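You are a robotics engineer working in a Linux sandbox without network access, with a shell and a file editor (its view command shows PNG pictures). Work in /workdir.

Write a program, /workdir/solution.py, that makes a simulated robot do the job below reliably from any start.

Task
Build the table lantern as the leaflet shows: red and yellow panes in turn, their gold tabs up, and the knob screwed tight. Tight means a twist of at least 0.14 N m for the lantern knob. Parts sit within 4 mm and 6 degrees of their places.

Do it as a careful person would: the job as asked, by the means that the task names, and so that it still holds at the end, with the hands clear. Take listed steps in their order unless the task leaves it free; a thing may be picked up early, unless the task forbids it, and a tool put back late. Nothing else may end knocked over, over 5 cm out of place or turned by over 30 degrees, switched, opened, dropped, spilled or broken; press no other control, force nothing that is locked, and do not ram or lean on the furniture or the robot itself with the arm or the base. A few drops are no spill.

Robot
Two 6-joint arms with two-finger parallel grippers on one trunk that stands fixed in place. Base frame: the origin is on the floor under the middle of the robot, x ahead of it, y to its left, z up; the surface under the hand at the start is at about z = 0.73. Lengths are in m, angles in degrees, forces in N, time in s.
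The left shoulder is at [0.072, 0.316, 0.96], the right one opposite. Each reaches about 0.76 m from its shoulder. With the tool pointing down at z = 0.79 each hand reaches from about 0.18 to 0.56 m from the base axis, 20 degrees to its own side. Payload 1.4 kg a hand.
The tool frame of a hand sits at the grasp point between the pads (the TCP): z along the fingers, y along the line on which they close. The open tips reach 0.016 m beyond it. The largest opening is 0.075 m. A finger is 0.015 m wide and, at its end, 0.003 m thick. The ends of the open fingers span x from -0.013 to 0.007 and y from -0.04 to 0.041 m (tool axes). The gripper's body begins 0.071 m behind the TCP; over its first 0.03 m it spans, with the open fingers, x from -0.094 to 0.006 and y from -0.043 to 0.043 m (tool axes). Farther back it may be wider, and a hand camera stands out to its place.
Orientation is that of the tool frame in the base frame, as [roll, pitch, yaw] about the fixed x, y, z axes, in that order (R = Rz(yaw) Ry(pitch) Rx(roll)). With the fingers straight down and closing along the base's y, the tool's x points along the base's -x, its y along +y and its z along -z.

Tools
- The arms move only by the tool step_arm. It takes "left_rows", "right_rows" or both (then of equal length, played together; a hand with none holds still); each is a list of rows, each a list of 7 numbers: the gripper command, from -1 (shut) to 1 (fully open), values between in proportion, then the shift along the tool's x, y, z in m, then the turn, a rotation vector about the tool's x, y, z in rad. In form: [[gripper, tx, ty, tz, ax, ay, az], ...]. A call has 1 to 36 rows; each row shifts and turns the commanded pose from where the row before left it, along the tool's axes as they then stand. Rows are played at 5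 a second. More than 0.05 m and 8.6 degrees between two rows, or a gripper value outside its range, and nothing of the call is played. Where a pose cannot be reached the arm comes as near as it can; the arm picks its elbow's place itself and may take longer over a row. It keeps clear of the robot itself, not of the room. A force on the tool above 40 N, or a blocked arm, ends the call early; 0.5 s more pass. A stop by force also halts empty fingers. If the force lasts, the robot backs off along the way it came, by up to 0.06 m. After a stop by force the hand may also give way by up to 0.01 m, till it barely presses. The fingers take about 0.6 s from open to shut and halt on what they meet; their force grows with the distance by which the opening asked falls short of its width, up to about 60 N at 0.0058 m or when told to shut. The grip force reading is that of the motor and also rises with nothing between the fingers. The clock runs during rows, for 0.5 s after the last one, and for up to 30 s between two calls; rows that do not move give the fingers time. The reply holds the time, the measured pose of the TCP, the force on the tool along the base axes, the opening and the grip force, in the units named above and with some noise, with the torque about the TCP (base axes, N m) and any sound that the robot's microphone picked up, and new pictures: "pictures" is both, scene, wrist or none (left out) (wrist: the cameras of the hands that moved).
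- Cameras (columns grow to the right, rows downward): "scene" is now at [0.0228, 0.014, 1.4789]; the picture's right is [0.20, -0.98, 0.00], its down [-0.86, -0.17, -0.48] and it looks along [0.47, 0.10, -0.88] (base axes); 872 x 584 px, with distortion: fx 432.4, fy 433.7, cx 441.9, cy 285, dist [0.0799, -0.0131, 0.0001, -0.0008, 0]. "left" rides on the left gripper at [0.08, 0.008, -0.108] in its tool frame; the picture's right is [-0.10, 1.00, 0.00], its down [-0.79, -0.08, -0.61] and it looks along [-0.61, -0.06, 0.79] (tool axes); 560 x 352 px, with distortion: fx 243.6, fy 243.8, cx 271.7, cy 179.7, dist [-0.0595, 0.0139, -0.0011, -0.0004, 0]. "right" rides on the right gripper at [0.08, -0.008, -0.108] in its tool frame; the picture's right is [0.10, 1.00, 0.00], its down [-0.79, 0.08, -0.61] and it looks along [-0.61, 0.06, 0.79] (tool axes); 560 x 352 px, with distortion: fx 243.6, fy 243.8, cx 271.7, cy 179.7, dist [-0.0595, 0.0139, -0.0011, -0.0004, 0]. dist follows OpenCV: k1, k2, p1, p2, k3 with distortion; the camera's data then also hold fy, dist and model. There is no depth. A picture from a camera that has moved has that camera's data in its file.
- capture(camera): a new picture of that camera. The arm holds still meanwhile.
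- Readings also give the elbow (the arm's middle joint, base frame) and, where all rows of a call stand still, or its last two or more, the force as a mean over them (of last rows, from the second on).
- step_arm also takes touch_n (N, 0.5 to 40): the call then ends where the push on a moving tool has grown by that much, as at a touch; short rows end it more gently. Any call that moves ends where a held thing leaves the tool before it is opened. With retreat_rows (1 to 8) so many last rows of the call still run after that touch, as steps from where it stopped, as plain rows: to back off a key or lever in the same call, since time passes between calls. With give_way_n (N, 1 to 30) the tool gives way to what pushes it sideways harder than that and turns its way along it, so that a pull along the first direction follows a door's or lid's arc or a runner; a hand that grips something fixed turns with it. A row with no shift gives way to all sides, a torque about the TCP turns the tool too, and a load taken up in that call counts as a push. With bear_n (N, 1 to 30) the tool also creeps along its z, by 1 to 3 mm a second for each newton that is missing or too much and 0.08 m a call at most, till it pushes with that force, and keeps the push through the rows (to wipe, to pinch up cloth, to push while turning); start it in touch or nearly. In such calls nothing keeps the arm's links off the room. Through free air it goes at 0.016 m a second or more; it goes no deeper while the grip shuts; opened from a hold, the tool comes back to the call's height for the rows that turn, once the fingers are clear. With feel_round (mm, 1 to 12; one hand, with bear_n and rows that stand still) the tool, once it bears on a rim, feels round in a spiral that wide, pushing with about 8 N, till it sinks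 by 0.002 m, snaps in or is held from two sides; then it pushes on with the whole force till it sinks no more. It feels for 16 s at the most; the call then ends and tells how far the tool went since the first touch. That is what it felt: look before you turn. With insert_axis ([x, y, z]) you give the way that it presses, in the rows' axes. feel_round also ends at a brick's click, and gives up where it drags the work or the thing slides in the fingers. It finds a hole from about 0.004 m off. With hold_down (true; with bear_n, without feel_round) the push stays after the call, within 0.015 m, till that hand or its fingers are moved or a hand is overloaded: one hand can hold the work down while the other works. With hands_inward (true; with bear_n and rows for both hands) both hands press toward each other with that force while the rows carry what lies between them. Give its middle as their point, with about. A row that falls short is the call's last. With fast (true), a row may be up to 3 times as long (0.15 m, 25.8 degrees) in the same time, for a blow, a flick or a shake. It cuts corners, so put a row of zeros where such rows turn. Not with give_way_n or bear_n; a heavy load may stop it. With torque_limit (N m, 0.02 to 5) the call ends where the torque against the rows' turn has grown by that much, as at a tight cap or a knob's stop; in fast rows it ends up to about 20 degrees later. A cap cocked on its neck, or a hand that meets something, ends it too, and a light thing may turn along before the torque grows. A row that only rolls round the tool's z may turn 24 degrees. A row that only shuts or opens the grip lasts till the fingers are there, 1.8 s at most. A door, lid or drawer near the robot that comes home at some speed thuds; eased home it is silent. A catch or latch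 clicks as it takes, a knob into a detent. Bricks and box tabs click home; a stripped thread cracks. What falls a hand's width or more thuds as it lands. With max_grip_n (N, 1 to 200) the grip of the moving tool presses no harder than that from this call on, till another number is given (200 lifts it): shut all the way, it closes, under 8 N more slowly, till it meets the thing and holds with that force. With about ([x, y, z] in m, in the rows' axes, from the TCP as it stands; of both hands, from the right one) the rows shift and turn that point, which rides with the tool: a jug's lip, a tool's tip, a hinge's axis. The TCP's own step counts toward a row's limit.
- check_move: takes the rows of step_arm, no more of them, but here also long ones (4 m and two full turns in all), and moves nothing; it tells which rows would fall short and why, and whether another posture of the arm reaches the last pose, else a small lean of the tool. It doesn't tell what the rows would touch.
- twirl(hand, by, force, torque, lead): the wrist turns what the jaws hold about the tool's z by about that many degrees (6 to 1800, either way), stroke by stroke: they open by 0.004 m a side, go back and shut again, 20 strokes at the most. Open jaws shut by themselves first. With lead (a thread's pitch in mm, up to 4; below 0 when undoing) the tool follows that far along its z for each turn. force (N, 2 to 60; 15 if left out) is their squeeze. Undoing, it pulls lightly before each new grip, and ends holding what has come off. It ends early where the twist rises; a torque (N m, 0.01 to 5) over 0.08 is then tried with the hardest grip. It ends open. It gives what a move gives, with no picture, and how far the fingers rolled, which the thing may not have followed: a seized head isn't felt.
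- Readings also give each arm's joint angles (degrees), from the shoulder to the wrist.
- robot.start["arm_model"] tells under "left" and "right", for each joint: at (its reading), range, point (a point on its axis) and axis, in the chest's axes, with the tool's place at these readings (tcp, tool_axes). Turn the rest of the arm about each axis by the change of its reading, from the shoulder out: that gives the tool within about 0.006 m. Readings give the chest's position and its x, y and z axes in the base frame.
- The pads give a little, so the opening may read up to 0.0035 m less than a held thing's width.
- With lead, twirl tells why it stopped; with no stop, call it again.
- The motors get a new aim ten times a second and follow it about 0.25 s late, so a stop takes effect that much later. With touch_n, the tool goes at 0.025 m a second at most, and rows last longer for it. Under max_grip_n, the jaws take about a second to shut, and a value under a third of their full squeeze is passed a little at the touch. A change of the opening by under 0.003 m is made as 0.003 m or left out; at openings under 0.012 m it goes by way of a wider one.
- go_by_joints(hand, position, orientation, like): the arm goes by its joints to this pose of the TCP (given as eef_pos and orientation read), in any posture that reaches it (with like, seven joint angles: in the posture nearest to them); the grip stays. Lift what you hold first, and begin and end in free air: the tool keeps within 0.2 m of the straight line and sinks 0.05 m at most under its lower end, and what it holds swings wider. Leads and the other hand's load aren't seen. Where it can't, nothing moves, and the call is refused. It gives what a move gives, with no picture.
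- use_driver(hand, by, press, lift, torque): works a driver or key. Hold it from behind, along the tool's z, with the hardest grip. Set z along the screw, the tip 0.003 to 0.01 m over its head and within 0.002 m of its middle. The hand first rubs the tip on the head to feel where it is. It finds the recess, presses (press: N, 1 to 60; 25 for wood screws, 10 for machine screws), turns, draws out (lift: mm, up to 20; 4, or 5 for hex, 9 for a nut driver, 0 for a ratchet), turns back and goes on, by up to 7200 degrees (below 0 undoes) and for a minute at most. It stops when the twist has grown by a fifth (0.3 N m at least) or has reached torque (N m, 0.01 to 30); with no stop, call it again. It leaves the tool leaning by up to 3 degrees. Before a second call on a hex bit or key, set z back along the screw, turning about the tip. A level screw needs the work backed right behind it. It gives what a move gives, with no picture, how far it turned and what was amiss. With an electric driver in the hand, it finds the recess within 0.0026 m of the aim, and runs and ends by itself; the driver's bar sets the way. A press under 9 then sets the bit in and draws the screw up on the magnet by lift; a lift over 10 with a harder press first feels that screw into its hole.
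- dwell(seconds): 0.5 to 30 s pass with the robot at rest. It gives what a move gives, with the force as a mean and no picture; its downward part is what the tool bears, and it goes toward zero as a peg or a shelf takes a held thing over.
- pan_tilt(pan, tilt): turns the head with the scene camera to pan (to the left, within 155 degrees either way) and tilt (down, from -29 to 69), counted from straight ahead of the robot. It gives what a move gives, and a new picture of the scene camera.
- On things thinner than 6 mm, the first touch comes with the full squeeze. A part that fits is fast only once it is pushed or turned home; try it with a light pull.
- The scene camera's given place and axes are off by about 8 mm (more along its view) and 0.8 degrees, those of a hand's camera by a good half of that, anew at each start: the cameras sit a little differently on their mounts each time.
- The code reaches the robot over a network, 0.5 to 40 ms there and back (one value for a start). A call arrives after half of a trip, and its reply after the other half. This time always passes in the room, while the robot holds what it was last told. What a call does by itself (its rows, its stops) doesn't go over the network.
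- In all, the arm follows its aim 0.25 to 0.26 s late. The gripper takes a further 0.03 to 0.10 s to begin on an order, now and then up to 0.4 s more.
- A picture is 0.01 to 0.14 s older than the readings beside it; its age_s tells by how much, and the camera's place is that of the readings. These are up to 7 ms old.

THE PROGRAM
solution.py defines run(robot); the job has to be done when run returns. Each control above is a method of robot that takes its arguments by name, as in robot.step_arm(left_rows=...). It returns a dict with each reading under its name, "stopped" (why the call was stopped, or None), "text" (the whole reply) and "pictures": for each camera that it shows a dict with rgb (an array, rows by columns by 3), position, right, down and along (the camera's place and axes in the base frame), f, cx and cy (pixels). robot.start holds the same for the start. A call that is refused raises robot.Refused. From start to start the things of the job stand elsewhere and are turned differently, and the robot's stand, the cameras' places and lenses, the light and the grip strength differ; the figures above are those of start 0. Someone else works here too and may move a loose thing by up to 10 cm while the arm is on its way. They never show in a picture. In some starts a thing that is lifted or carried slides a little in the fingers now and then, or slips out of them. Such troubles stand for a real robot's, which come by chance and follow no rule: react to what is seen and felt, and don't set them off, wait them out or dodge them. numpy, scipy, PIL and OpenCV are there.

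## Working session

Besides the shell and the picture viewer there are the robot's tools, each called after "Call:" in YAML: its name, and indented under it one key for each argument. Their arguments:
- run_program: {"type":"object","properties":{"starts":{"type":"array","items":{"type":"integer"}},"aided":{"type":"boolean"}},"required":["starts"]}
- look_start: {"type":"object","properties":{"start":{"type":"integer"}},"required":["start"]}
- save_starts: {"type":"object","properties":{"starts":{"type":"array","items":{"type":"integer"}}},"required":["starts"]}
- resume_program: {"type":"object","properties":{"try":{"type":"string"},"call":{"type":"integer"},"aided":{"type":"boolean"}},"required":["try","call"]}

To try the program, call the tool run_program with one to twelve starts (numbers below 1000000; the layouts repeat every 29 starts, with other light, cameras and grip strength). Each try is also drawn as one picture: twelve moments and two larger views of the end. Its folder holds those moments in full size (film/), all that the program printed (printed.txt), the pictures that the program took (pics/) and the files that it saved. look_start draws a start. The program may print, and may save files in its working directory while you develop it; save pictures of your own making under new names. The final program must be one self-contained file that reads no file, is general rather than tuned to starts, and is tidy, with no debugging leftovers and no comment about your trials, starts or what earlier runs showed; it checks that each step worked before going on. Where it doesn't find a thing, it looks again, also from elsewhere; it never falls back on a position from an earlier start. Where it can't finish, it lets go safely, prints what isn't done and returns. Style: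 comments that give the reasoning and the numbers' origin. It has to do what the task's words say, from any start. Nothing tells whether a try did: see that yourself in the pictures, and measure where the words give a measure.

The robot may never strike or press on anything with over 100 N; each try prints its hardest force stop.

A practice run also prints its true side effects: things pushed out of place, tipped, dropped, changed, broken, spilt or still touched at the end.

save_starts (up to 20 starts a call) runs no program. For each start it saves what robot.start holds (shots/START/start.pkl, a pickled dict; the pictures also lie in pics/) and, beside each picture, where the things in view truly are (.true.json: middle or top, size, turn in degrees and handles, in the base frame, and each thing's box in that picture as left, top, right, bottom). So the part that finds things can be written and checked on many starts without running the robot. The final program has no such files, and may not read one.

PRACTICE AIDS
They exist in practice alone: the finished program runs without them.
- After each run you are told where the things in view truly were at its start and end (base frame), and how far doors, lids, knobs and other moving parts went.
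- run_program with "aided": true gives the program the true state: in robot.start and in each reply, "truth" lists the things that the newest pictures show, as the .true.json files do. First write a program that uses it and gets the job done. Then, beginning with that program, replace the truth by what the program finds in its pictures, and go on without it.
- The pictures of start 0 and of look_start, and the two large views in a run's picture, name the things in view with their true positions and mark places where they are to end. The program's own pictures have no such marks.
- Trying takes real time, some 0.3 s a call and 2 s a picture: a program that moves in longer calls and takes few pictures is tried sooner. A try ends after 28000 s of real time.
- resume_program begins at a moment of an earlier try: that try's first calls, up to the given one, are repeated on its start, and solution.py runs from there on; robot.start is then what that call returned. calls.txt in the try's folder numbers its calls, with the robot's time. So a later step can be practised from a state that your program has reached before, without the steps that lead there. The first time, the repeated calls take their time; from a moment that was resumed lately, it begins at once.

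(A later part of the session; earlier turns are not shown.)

```bash
cd /workdir && ls -la . src src_v2 dev && wc -l src/*.py src_v2/*.py
```

```text
.:
total 116
drwxr-xr-x 11 agent agent  4096 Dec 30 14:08 .
drwxr-xr-x 22 root  root   4096 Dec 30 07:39 ..
-rwxr-xr-x  1 agent agent   336 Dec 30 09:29 build.sh
drwxr-xr-x  2 agent agent  4096 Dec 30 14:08 dev
drwxr-xr-x  2 agent agent  4096 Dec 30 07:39 pics
drwxr-xr-x 53 agent agent  4096 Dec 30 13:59 runs
drwxr-xr-x 31 agent agent  4096 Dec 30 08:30 shots
-rw-r--r--  1 agent agent 61036 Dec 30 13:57 solution.py
drwxr-xr-x  2 agent agent  4096 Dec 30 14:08 src
drwxr-xr-x  2 agent agent  4096 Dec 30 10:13 src_v1
drwxr-xr-x  2 agent agent  4096 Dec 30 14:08 src_v2
drwxr-xr-x  3 agent agent  4096 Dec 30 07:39 start0
drwxr-xr-x  3 agent agent  4096 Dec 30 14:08 view

dev:
total 129916
drwxr-xr-x  2 agent agent     4096 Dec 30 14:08 .
drwxr-xr-x 11 agent agent     4096 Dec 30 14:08 ..
-rw-r--r--  1 agent agent     1658 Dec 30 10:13 aided.py
-rw-r--r--  1 agent agent     4107 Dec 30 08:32 base.py
-rw-r--r--  1 agent agent      932 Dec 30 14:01 cal.py
-rw-r--r--  1 agent agent      920 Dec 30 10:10 cmp.py
-rw-r--r--  1 agent agent     7278 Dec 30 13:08 common.py
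-rw-r--r--  1 agent agent      208 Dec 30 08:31 crop.py
-rw-r--r--  1 agent agent     1655 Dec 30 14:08 d1.py
-rw-r--r--  1 agent agent     1781 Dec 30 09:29 e1.py
-rw-r--r--  1 agent agent     1510 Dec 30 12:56 e10.py
-rw-r--r--  1 agent agent     1308 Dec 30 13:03 e11.py
-rw-r--r--  1 agent agent     1258 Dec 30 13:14 e12.py
-rw-r--r--  1 agent agent     1202 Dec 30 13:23 e13.py
-rw-r--r--  1 agent agent      971 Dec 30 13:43 e14.py
-rw-r--r--  1 agent agent     4234 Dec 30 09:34 e2.py
-rw-r--r--  1 agent agent     2096 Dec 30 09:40 e3.py
-rw-r--r--  1 agent agent      687 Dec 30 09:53 e4.py
-rw-r--r--  1 agent agent      548 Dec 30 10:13 e5.py
-rw-r--r--  1 agent agent     2043 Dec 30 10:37 e6.py
-rw-r--r--  1 agent agent     1553 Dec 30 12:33 e7.py
-rw-r--r--  1 agent agent     1006 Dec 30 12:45 e8.py
-rw-r--r--  1 agent agent      627 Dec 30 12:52 e9.py
-rw-r--r--  1 agent agent     2637 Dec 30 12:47 f1.py
-rw-r--r--  1 agent agent     1503 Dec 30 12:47 f2.py
-rw-r--r--  1 agent agent      872 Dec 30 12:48 f3.py
-rw-r--r--  1 agent agent      962 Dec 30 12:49 f4.py
-rw-r--r--  1 agent agent      257 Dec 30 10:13 fake.py
-rw-r--r--  1 agent agent     1157 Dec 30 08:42 fric.py
-rw-r--r--  1 agent agent     4820 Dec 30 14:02 heads.pkl
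-rw-r--r--  1 agent agent     3142 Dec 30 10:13 hooks.py
-rw-r--r--  1 agent agent     1936 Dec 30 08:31 kin.py
-rw-r--r--  1 agent agent     1287 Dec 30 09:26 lib.py
-rw-r--r--  1 agent agent     4014 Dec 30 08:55 models.py
-rw-r--r--  1 agent agent      711 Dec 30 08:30 mont.py
-rw-r--r--  1 agent agent     1406 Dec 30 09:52 ov.py
-rw-r--r--  1 agent agent     1155 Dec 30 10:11 p1.py
-rw-r--r--  1 agent agent     1023 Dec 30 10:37 p2.py
-rw-r--r--  1 agent agent      582 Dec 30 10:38 p3.py
-rw-r--r--  1 agent agent 26961773 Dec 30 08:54 pnp_004_start4.pkl
-rw-r--r--  1 agent agent 52895534 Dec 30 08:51 pnp_005_start27.pkl
-rw-r--r--  1 agent agent 52892769 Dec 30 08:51 pnp_005_start28.pkl
-rw-r--r--  1 agent agent     1037 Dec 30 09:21 r1.py
-rw-r--r--  1 agent agent     2030 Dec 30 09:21 r2.py
-rw-r--r--  1 agent agent      868 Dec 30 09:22 r3.py
-rw-r--r--  1 agent agent     1276 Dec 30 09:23 r4.py
-rw-r--r--  1 agent agent      690 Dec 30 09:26 r5.py
-rw-r--r--  1 agent agent     2011 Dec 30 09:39 r6.py
-rw-r--r--  1 agent agent     1162 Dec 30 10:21 r7.py
-rw-r--r--  1 agent agent      553 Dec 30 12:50 r8.py
-rw-r--r--  1 agent agent      322 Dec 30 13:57 s1.py
-rw-r--r--  1 agent agent     6459 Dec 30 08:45 shapefit.py
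-rw-r--r--  1 agent agent      567 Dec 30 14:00 surv.py
-rw-r--r--  1 agent agent     1090 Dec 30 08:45 t1.pkl
-rw-r--r--  1 agent agent     1820 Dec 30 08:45 t1.py
-rw-r--r--  1 agent agent     2558 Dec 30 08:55 t10.py
-rw-r--r--  1 agent agent     1088 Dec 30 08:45 t2.py
-rw-r--r--  1 agent agent     1334 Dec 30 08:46 t3.py
-rw-r--r--  1 agent agent     3280 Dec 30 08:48 t4.py
-rw-r--r--  1 agent agent      751 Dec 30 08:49 t5.py
-rw-r--r--  1 agent agent     1381 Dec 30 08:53 t6.py
-rw-r--r--  1 agent agent     3268 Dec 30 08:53 t7.py
-rw-r--r--  1 agent agent     1913 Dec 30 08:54 t8.py
-rw-r--r--  1 agent agent      984 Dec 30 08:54 t9.py
-rw-r--r--  1 agent agent      811 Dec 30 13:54 top.py
-rw-r--r--  1 agent agent     1464 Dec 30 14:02 tri.py

src:
total 84
drwxr-xr-x  2 agent agent  4096 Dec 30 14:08 .
drwxr-xr-x 11 agent agent  4096 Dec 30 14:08 ..
-rw-r--r--  1 agent agent  2481 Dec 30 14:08 a_head.py
-rw-r--r--  1 agent agent  6002 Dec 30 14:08 b_shape.py
-rw-r--r--  1 agent agent  7508 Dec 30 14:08 c_parts.py
-rw-r--r--  1 agent agent  9753 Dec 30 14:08 d_view.py
-rw-r--r--  1 agent agent  3918 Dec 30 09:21 e_a_kin.py
-rw-r--r--  1 agent agent  4813 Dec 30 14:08 e_parts_how.py
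-rw-r--r--  1 agent agent  8291 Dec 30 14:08 f_belief.py
-rw-r--r--  1 agent agent  5300 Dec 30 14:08 g_arm.py
-rw-r--r--  1 agent agent 10614 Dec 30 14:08 h_eyes.py

src_v2:
total 80
drwxr-xr-x  2 agent agent  4096 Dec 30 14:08 .
drwxr-xr-x 11 agent agent  4096 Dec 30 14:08 ..
-rw-r--r--  1 agent agent  2446 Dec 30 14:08 a_head.py
-rw-r--r--  1 agent agent  5222 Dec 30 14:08 b_shape.py
-rw-r--r--  1 agent agent  6849 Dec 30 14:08 c_parts.py
-rw-r--r--  1 agent agent  6607 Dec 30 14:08 d_view.py
-rw-r--r--  1 agent agent  3918 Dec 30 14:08 e_kin.py
-rw-r--r--  1 agent agent  8021 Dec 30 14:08 f_belief.py
-rw-r--r--  1 agent agent  5287 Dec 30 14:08 g_arm.py
-rw-r--r--  1 agent agent 13892 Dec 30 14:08 h_cell.py
-rw-r--r--  1 agent agent  5330 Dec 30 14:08 i_hands.py
   104 src/a_head.py
   127 src/b_shape.py
   187 src/c_parts.py
   175 src/d_view.py
    72 src/e_a_kin.py
    80 src/e_parts_how.py
   176 src/f_belief.py
    99 src/g_arm.py
   202 src/h_eyes.py
   103 src_v2/a_head.py
   107 src_v2/b_shape.py
   169 src_v2/c_parts.py
   118 src_v2/d_view.py
    72 src_v2/e_kin.py
   168 src_v2/f_belief.py
    99 src_v2/g_arm.py
   281 src_v2/h_cell.py
    92 src_v2/i_hands.py
  2431 total
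```

```bash
cd /workdir && cat src/a_head.py src/b_shape.py src/c_parts.py
```

```text
import itertools
from collections import namedtuple
from functools import lru_cache

import cv2
import numpy as np
from scipy.spatial import ConvexHull
from scipy.spatial.transform import Rotation

MM = 0.001
DEG = np.pi / 180
EYE = np.eye(4)
X, Y, Z = np.eye(3)


# ---------------------------------------------------------------- rigid motions

def rot(vector):
    """Rotation matrix of a rotation vector (Rodrigues)."""
    return cv2.Rodrigues(np.asarray(vector, float))[0]


def rotvec(matrix):
    return Rotation.from_matrix(matrix[:3, :3]).as_rotvec()


def pose(place=(0, 0, 0), turn=None):
    """4 x 4 pose from a place and a rotation (matrix or rotation vector)."""
    T = np.eye(4)
    T[:3, 3] = place
    if turn is not None:
        T[:3, :3] = turn if np.ndim(turn) == 2 else rot(turn)
    return T


def inv(T):
    return pose(-T[:3, :3].T @ T[:3, 3], T[:3, :3].T)


def apply(T, points):
    return np.asarray(points) @ T[:3, :3].T + T[:3, 3]


def nudge(T, step):
    """T shifted and turned by a small step given in its own axes."""
    return T @ pose(step[:3], step[3:])


def step_between(A, B):
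    """The step, in A's axes, that nudges A to B."""
    D = inv(A) @ B
    return np.r_[D[:3, 3], rotvec(D)]


def adjoint(T):
    """Takes a small step in T's axes to the same motion in the outer axes."""
    R = T[:3, :3]
    return np.block([[R, np.cross(T[:3, 3], R.T).T], [0 * R, R]])


def spread(shift, turn):
    """Standard deviations of a pose from mm and degrees (one number or three each)."""
    return np.r_[np.ones(3) * shift * MM, np.ones(3) * turn * DEG]


def doubt(shift, turn, at=EYE):
    """Covariance of a pose that is off by so many mm and degrees in the frame `at`."""
    root = adjoint(at) * spread(shift, turn)
    return root @ root.T


def raised(T, height):
    return pose(height * Z) @ T


def spins(count):
    return np.array([pose(turn=2 * np.pi * k / count * Z) for k in range(count)])


def gap_between(A, B):
    """Shift and turn, in the outer axes, that take pose A to pose B."""
    return np.r_[B[:3, 3] - A[:3, 3], rotvec(B[:3, :3] @ A[:3, :3].T)]


def unit(v):
    return v / np.linalg.norm(v, axis=-1, keepdims=True)


def heading(angle):
    return np.array([np.cos(angle), np.sin(angle), 0.0])


def yaw_of(T):
    return np.arctan2(T[1, 0], T[0, 0])


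def tilt_of(T):
    return np.arccos(np.clip(T[2, 2], -1, 1))


def wrap(angle, period=2 * np.pi):
    return (angle + period / 2) % period - period / 2


# ---------------------------------------------------------------- shapes

class Shape:
    """A rigid thing: the edges that show in a picture, and convex solids that hide and collide."""

    SPACING = 2.5 * MM      # between edge points: 2 to 4 pixels in a hand camera

    def __init__(self):
        self.points = np.zeros((0, 3))
        self.tangents = np.zeros((0, 3))
        self.lathes = []
        self.planes = np.zeros((0, 4))
        self.first_plane = []
        self.solids = []
        self.corners = np.zeros((0, 3))
        self.skin = np.zeros((0, 3))

    def add_edges(self, points, tangents, at):
        self.points = np.vstack([self.points, apply(at, points)])
        self.tangents = np.vstack([self.tangents, tangents @ at[:3, :3].T])

    def line(self, a, b, at=EYE):
        a, b = np.asarray(a, float), np.asarray(b, float)
        count = max(1, int(np.linalg.norm(b - a) / self.SPACING))
        share = (np.arange(count)[:, None] + 0.5) / count
        self.add_edges(a + share * (b - a), np.tile(unit(b - a), (count, 1)), at)

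    def loop(self, corners, at=EYE):
        for a, b in zip(corners, np.roll(corners, -1, axis=0)):
            self.line(a, b, at)

    def circle(self, radius, z, at=EYE):
        angle = np.linspace(0, 2 * np.pi, max(12, int(2 * np.pi * radius / self.SPACING)), endpoint=False)
        c, s = np.cos(angle), np.sin(angle)
        self.add_edges(np.c_[radius * c, radius * s, z + 0 * c], np.c_[-s, c, 0 * c], at)

    def solid(self, corners, at=EYE):
        corners = apply(at, corners)
        hull = ConvexHull(corners)
        planes = np.unique(hull.equations.round(6), axis=0)
        self.first_plane.append(len(self.planes))
        self.planes = np.vstack([self.planes, planes])
        self.solids.append(corners)
        self.corners = np.vstack(self.solids)
        # Points all over the surface, one to a cell of 6 mm, stand for the solid as an obstacle.
        shares = np.array([(i, j, 24 - i - j) for i in range(25) for j in range(25 - i)]) / 24
        points = np.vstack([corners, *(shares @ corners[hull.simplices])])
        self.skin = np.vstack([self.skin, points[np.unique(points // (6 * MM), axis=0, return_index=True)[1]]])

    def prism(self, outline, z0, z1, at=EYE, edges=True):
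        low, high = (np.c_[outline, np.full(len(outline), z)] for z in (z0, z1))
        self.solid(np.vstack([low, high]), at)
        if edges:
            self.loop(low, at)
            self.loop(high, at)
            for a, b in zip(low, high):
                self.line(a, b, at)

    def lathe(self, profile, at=EYE, solid=True):
        """A convex turned body from (radius, z) pairs; its outline depends on the view."""
        if solid:
            self.solid(np.vstack([np.c_[polygon(r, 10), np.full(10, z)] for r, z in profile]), at)
        for (r0, z0), (r1, z1) in zip(profile, profile[1:]):
            count = max(1, int(np.hypot(r1 - r0, z1 - z0) / self.SPACING))
            share = (np.arange(count) + 0.5) / count
            self.lathes.append((at, r0 + share * (r1 - r0), z0 + share * (z1 - z0), (r1 - r0) / (z1 - z0)))

    def edges(self, eye):
        """All edge points and their tangents as seen from a place in the shape's own frame."""
        points, tangents = [self.points], [self.tangents]
        for at, r, z, slope in self.lathes:
            e = apply(inv(at), eye)
            # On the outline the surface normal (cos a, sin a, -slope) is square to the line of sight.
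            cosine = (r + slope * (e[2] - z)) / max(np.hypot(e[0], e[1]), 1e-6)
            ok = np.abs(cosine) < 1
            for side in (-1, 1):
                a = np.arctan2(e[1], e[0]) + side * np.arccos(cosine[ok])
                c, s = np.cos(a), np.sin(a)
                points.append(apply(at, np.c_[r[ok] * c, r[ok] * s, z[ok]]))
                tangents.append(unit(np.c_[slope * c, slope * s, 1 + 0 * c]) @ at[:3, :3].T)
        return np.vstack(points), np.vstack(tangents)

    def hides(self, points, eye, grow):
        """Which of the lines from the points to the eye pass through the shape, grown by so much."""
        if not self.first_plane:
            return np.zeros(len(points), bool)
        normals, offsets = self.planes[:, :3], self.planes[:, 3] - grow
        start = (points @ normals.T + offsets).astype(np.float32)
        change = (normals @ eye + offsets).astype(np.float32) - start
        crossing = -start / np.where(np.abs(change) < 1e-9, 1e-9, change)
        enter = np.maximum.reduceat(np.where(change < 0, crossing, 0), self.first_plane, axis=1)
        leave = np.minimum.reduceat(np.where(change >= 0, crossing, 1), self.first_plane, axis=1)
        return (np.maximum(enter, 0) < np.minimum(leave, 1)).any(axis=1)

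    def distance(self, points):
        """A lower bound of each point's distance from the shape; below 0 inside it."""
        heights = points @ self.planes[:, :3].T + self.planes[:, 3]
        return np.maximum.reduceat(heights, self.first_plane, axis=1).min(axis=1)


class Group:
    """Several shapes, as (shape, pose) pairs, that are matched to a picture as one."""

    def __init__(self, members):
        self.members = members
        self.skin = np.vstack([apply(T, shape.skin) for shape, T in members])

    def edges(self, eye):
        each = [(T, *shape.edges(apply(inv(T), eye))) for shape, T in self.members]
        return np.vstack([apply(T, points) for T, points, _ in each]), np.vstack([along @ T[:3, :3].T for T, _, along in each])

    def hides(self, points, eye, grow):
        hidden = np.zeros(len(points), bool)
        for shape, T in self.members:
            hidden[~hidden] = shape.hides(apply(inv(T), points[~hidden]), apply(inv(T), eye), grow)
        return hidden


def polygon(radius, count=6):
    angle = np.arange(count) * 2 * np.pi / count
    return radius * np.c_[np.cos(angle), np.sin(angle)]


def rectangle(length, width):
    return np.array([[1, 1], [-1, 1], [-1, -1], [1, -1]]) * [length / 2, width / 2]




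# ---------------------------------------------------------------- the parts
# Sizes are in mm, measured in calibrated pictures. Each part's frame has z up from its bottom;
# the hexagons have a corner on x.

TABLE = 0.73
TABLE_SIZE = np.array([0.7, 1.19])
SOCKETS = [pose(85 * MM * heading(k * 60 * DEG)) for k in range(6)]
# A slot's y points outward, as a pane's does, and its x along the side.
SLOTS = [pose(73.6 * MM * heading((k * 60 + 30) * DEG), (k - 1) * 60 * DEG * Z) for k in range(6)]
COLLARS = [pose(np.array([55 * i, 27 * j, 20]) * MM) for i in (-1, 0, 1) for j in (-1, 1)]
BAYS = [pose(np.array([0, 50 * i - 125, 14]) * MM) for i in range(6)]
FLOOR, POST, PEG, CROWN, PANE = np.array([26.5, 141, 13, 12, 153]) * MM


def mm(*values):
    return np.array(values, float) * MM


def add_rails(shape, profile, edges):
    """The pair of rails on each side of a hexagon, from (distance to the slot's middle, z) pairs."""
    for at in SLOTS:
        for side in (-1, 1):
            shape.solid(mm(*[(x, side * y, z) for y, z in profile for x in (-35, 35)]), at)
            for y, z in edges:
                shape.line(mm(-31, side * y, z), mm(31, side * y, z), at)


def foot_shape():
    shape = Shape()
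    shape.prism(polygon(112 * MM), 2.3 * MM, 11.8 * MM)
    shape.prism(polygon(106.1 * MM), 16.5 * MM, 26.2 * MM)
    for radius, top, at in [(24.7, 38, EYE)] + [(11.1, 40, at) for at in SOCKETS]:
        shape.lathe(mm((radius, 26.2), (radius, top)), at)
        shape.circle(radius * MM, top * MM, at)
    add_rails(shape, [(3, 26.2), (3, 35.3), (5.8, 37.3), (8.3, 37.3), (8.3, 26.2)], [(5.8, 37.3), (8.3, 37.3), (8.3, 26.2)])
    return shape


def crown_shape():
    shape = Shape()
    for at in SOCKETS:
        shape.lathe(mm((11.1, 0), (11.1, 11.7)), at)
        for radius, z in mm((11.1, 0), (11.1, 11.7), (5.1, 11.7)):
            shape.circle(radius, z, at)
    add_rails(shape, [(3.2, 0), (3.2, 9.7), (5, 11.7), (11, 11.7), (11, 0)], [(3.2, 0), (5, 11.7), (11, 11.7), (11, 0)])
    return shape


def candle_shape():
    shape = Shape()
    shape.lathe(mm((19, 0), (19, 70)))
    shape.circle(19 * MM, 0)
    shape.circle(19 * MM, 70 * MM)
    shape.lathe(mm((2, 74), (5, 81), (1, 94)))
    return shape


def post_shape():
    shape = Shape()
    for radius, low, high in [(4.5, 1, 13), (7.5, 13, 22), (7.5, 42, 99), (7.5, 119, 128), (4.5, 128, 140)]:
        shape.lathe(mm((radius, low), (radius, high)))
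    for radius, z in mm((3.8, 0), (7.5, 13), (7.5, 128), (3.8, 141)):
        shape.circle(radius, z)
    shape.prism(polygon(6.5 * MM, 8), 13 * MM, 128 * MM, edges=False)
    return shape


def stand_shape():
    shape = Shape()
    shape.prism(rectangle(150 * MM, 95 * MM), 0, 17 * MM)
    for at in COLLARS:
        shape.lathe(mm((10.7, -3), (10.7, 14)), at)
        shape.circle(10.7 * MM, 14 * MM, at)
    return shape


def pane_shape():
    shape = Shape()
    shape.prism(rectangle(59.6 * MM, 5 * MM), 0, PANE)
    for y in (-2.5, 2.5):
        shape.loop(mm((-26.3, y, 14.5), (26.3, y, 14.5), (26.3, y, 124.5), (-26.3, y, 124.5)))
        for z in (144.3, 150.7):
            shape.line(mm(-16, y, z), mm(16, y, z))
    return shape


def rack_shape():
    shape = Shape()
    shape.prism(rectangle(84 * MM, 284 * MM), 0, 12.4 * MM)
    for at in BAYS:
        for y in (-5, 5):
            shape.prism(rectangle(73 * MM, 4 * MM), 0, 23 * MM, at @ pose(mm(0, y, 0)))
    return shape


def roof_shape(whole=True):
    """Not whole: only the boss and its stud count in a picture."""
    shape = Shape()
    for radius, low, high in mm((70.3, 0, 8.2), (79, 8.2, 23.3), (108, 23.3, 27.1)):
        shape.prism(polygon(radius), low, high, edges=whole)
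    ridge = mm((107.2, 27.2), (73.6, 34.1), (44.4, 45.7), (17.7, 64.3))
    for (r0, z0), (r1, z1) in zip(ridge, ridge[1:]):
        shape.solid(np.vstack([np.c_[polygon(r), np.full(6, z - MM)] for r, z in ((r0, z0), (r1, z1))]))
        for corner in spins(6) if whole else []:
            rod = corner @ pose([r0, 0, z0], np.arctan2(r1 - r0, z1 - z0) * Y)
            shape.lathe([(1.8 * MM, 0), (1.8 * MM, np.hypot(r1 - r0, z1 - z0))], rod, solid=False)
    shape.lathe(mm((14.7, 64.5), (14.7, 86.5)))
    shape.circle(14.7 * MM, 64.5 * MM)
    shape.circle(14.7 * MM, 86.5 * MM)
    shape.lathe(mm((2.7, 86.5), (2.7, 97), (1.7, 99)))
    return shape


def knob_shape():
    shape = Shape()
    shape.lathe(mm((14, 0), (14, 16), (5.7, 21.4)))
    shape.lathe(mm((5.7, 21.4), (8.3, 27.2), (2.6, 36.5)))
    for radius, z in mm((14, 0), (14, 16), (2.6, 36.5)):
        shape.circle(radius, z)
    return shape


def leaflet_shape():
    """An A3 board that leans back, with the edges of its title and of the hexagon printed on it."""
    shape, board = Shape(), pose(turn=31 * DEG * Y)
    shape.loop(mm((0, 212, 0), (0, -212, 0), (0, -212, 301), (0, 212, 301)), board)
    shape.loop(np.c_[np.zeros(6), polygon(55 * MM) + mm(-142, 63)], board)
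    for z in (277, 294):
        shape.line(mm(0, 198, z), mm(0, -34, z), board)
    for y, z in itertools.product(np.arange(-159, 160, 106), (50, 150, 251)):
        shape.prism(rectangle(6 * MM, 106 * MM), -50 * MM, 50 * MM, board @ pose(mm(3.5, y, z)), edges=False)
    return shape


def table_shape():
    shape = Shape()
    shape.loop(np.c_[rectangle(*TABLE_SIZE), np.zeros(4)])
    return shape


@lru_cache(maxsize=None)
def jaw_shape(gap):
    """Fingers and gripper body in the tool's frame, at an opening in mm."""
    shape = Shape()
    for side in (-1, 1):
        def corners(*points):
            return mm(*[(x, side * (gap / 2 + y), z) for x, y, z in points])

        # Cross-sections: z, the far edge's x, the pad's y, the back's y. The near face is at x = 6.
        sections = [(15, -7, -0.6, 2.9), (-12.3, -31, 0.9, 7.3), (-50, -66, 3, 23.1), (-66, -80, 4, 27)]
        for pair in zip(sections, sections[1:]):
            shape.solid(corners(*[(x, y, z) for z, far, pad, back in pair for x in (6, far) for y in (pad, back)]))
        lines = [((6, 2.85, 12.8), (6, 7.3, -12.3)), ((6, 7.3, -12.3), (6, 23.1, -50))]
        if gap > 30:
            lines += [((-6.8, -0.58, 12.8), (-47, 2.1, -30)), ((6, -0.58, 12.8), (6, 3, -50))]
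        for line in lines:
            shape.line(*corners(*line))
    shape.solid(mm(*[(x, y, z) for x in (-94, 7) for y in (-52, 52) for z in (-65, -100)]))
    return shape


def wrist_shape():
    """The gripper's motor and the hand camera on its stalk, in the tool's frame."""
    shape = Shape()
    shape.prism(polygon(40 * MM, 8), -200 * MM, -100 * MM, pose(mm(-44, 0, 0)), edges=False)
    shape.prism(rectangle(34 * MM, 48 * MM), -28 * MM, 3 * MM, pose(mm(80, 0, -108), -37.6 * DEG * Y), edges=False)
    shape.solid(mm(*[(x, y, z) for x in (-10, 85) for y in (-15, 15) for z in (-115, -145)]))
    return shape


def link_shape(length, near, far):
    """A link along z; it stands out by `near` on the inside of the arm's bend and by `far` outside."""
    shape = Shape()
    shape.solid(mm(*[(x, y, z) for x in (near, -far) for y in (-38, 38) for z in (-35, length + 35)]))
    return shape


def trunk_shape():
    """The robot's own platform and the pole of its head, in the room's frame."""
    shape = Shape()
    for y in np.arange(-387, 388, 86):
        shape.prism(rectangle(130 * MM, 86 * MM), 0.77, 0.872, pose(mm(100, y, 0)), edges=False)
    for z in np.arange(0.87, 1.5, 0.1):
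        shape.prism(polygon(36 * MM, 8), z, z + 0.1, pose(mm(-55, 0, 0)), edges=False)
    return shape
```

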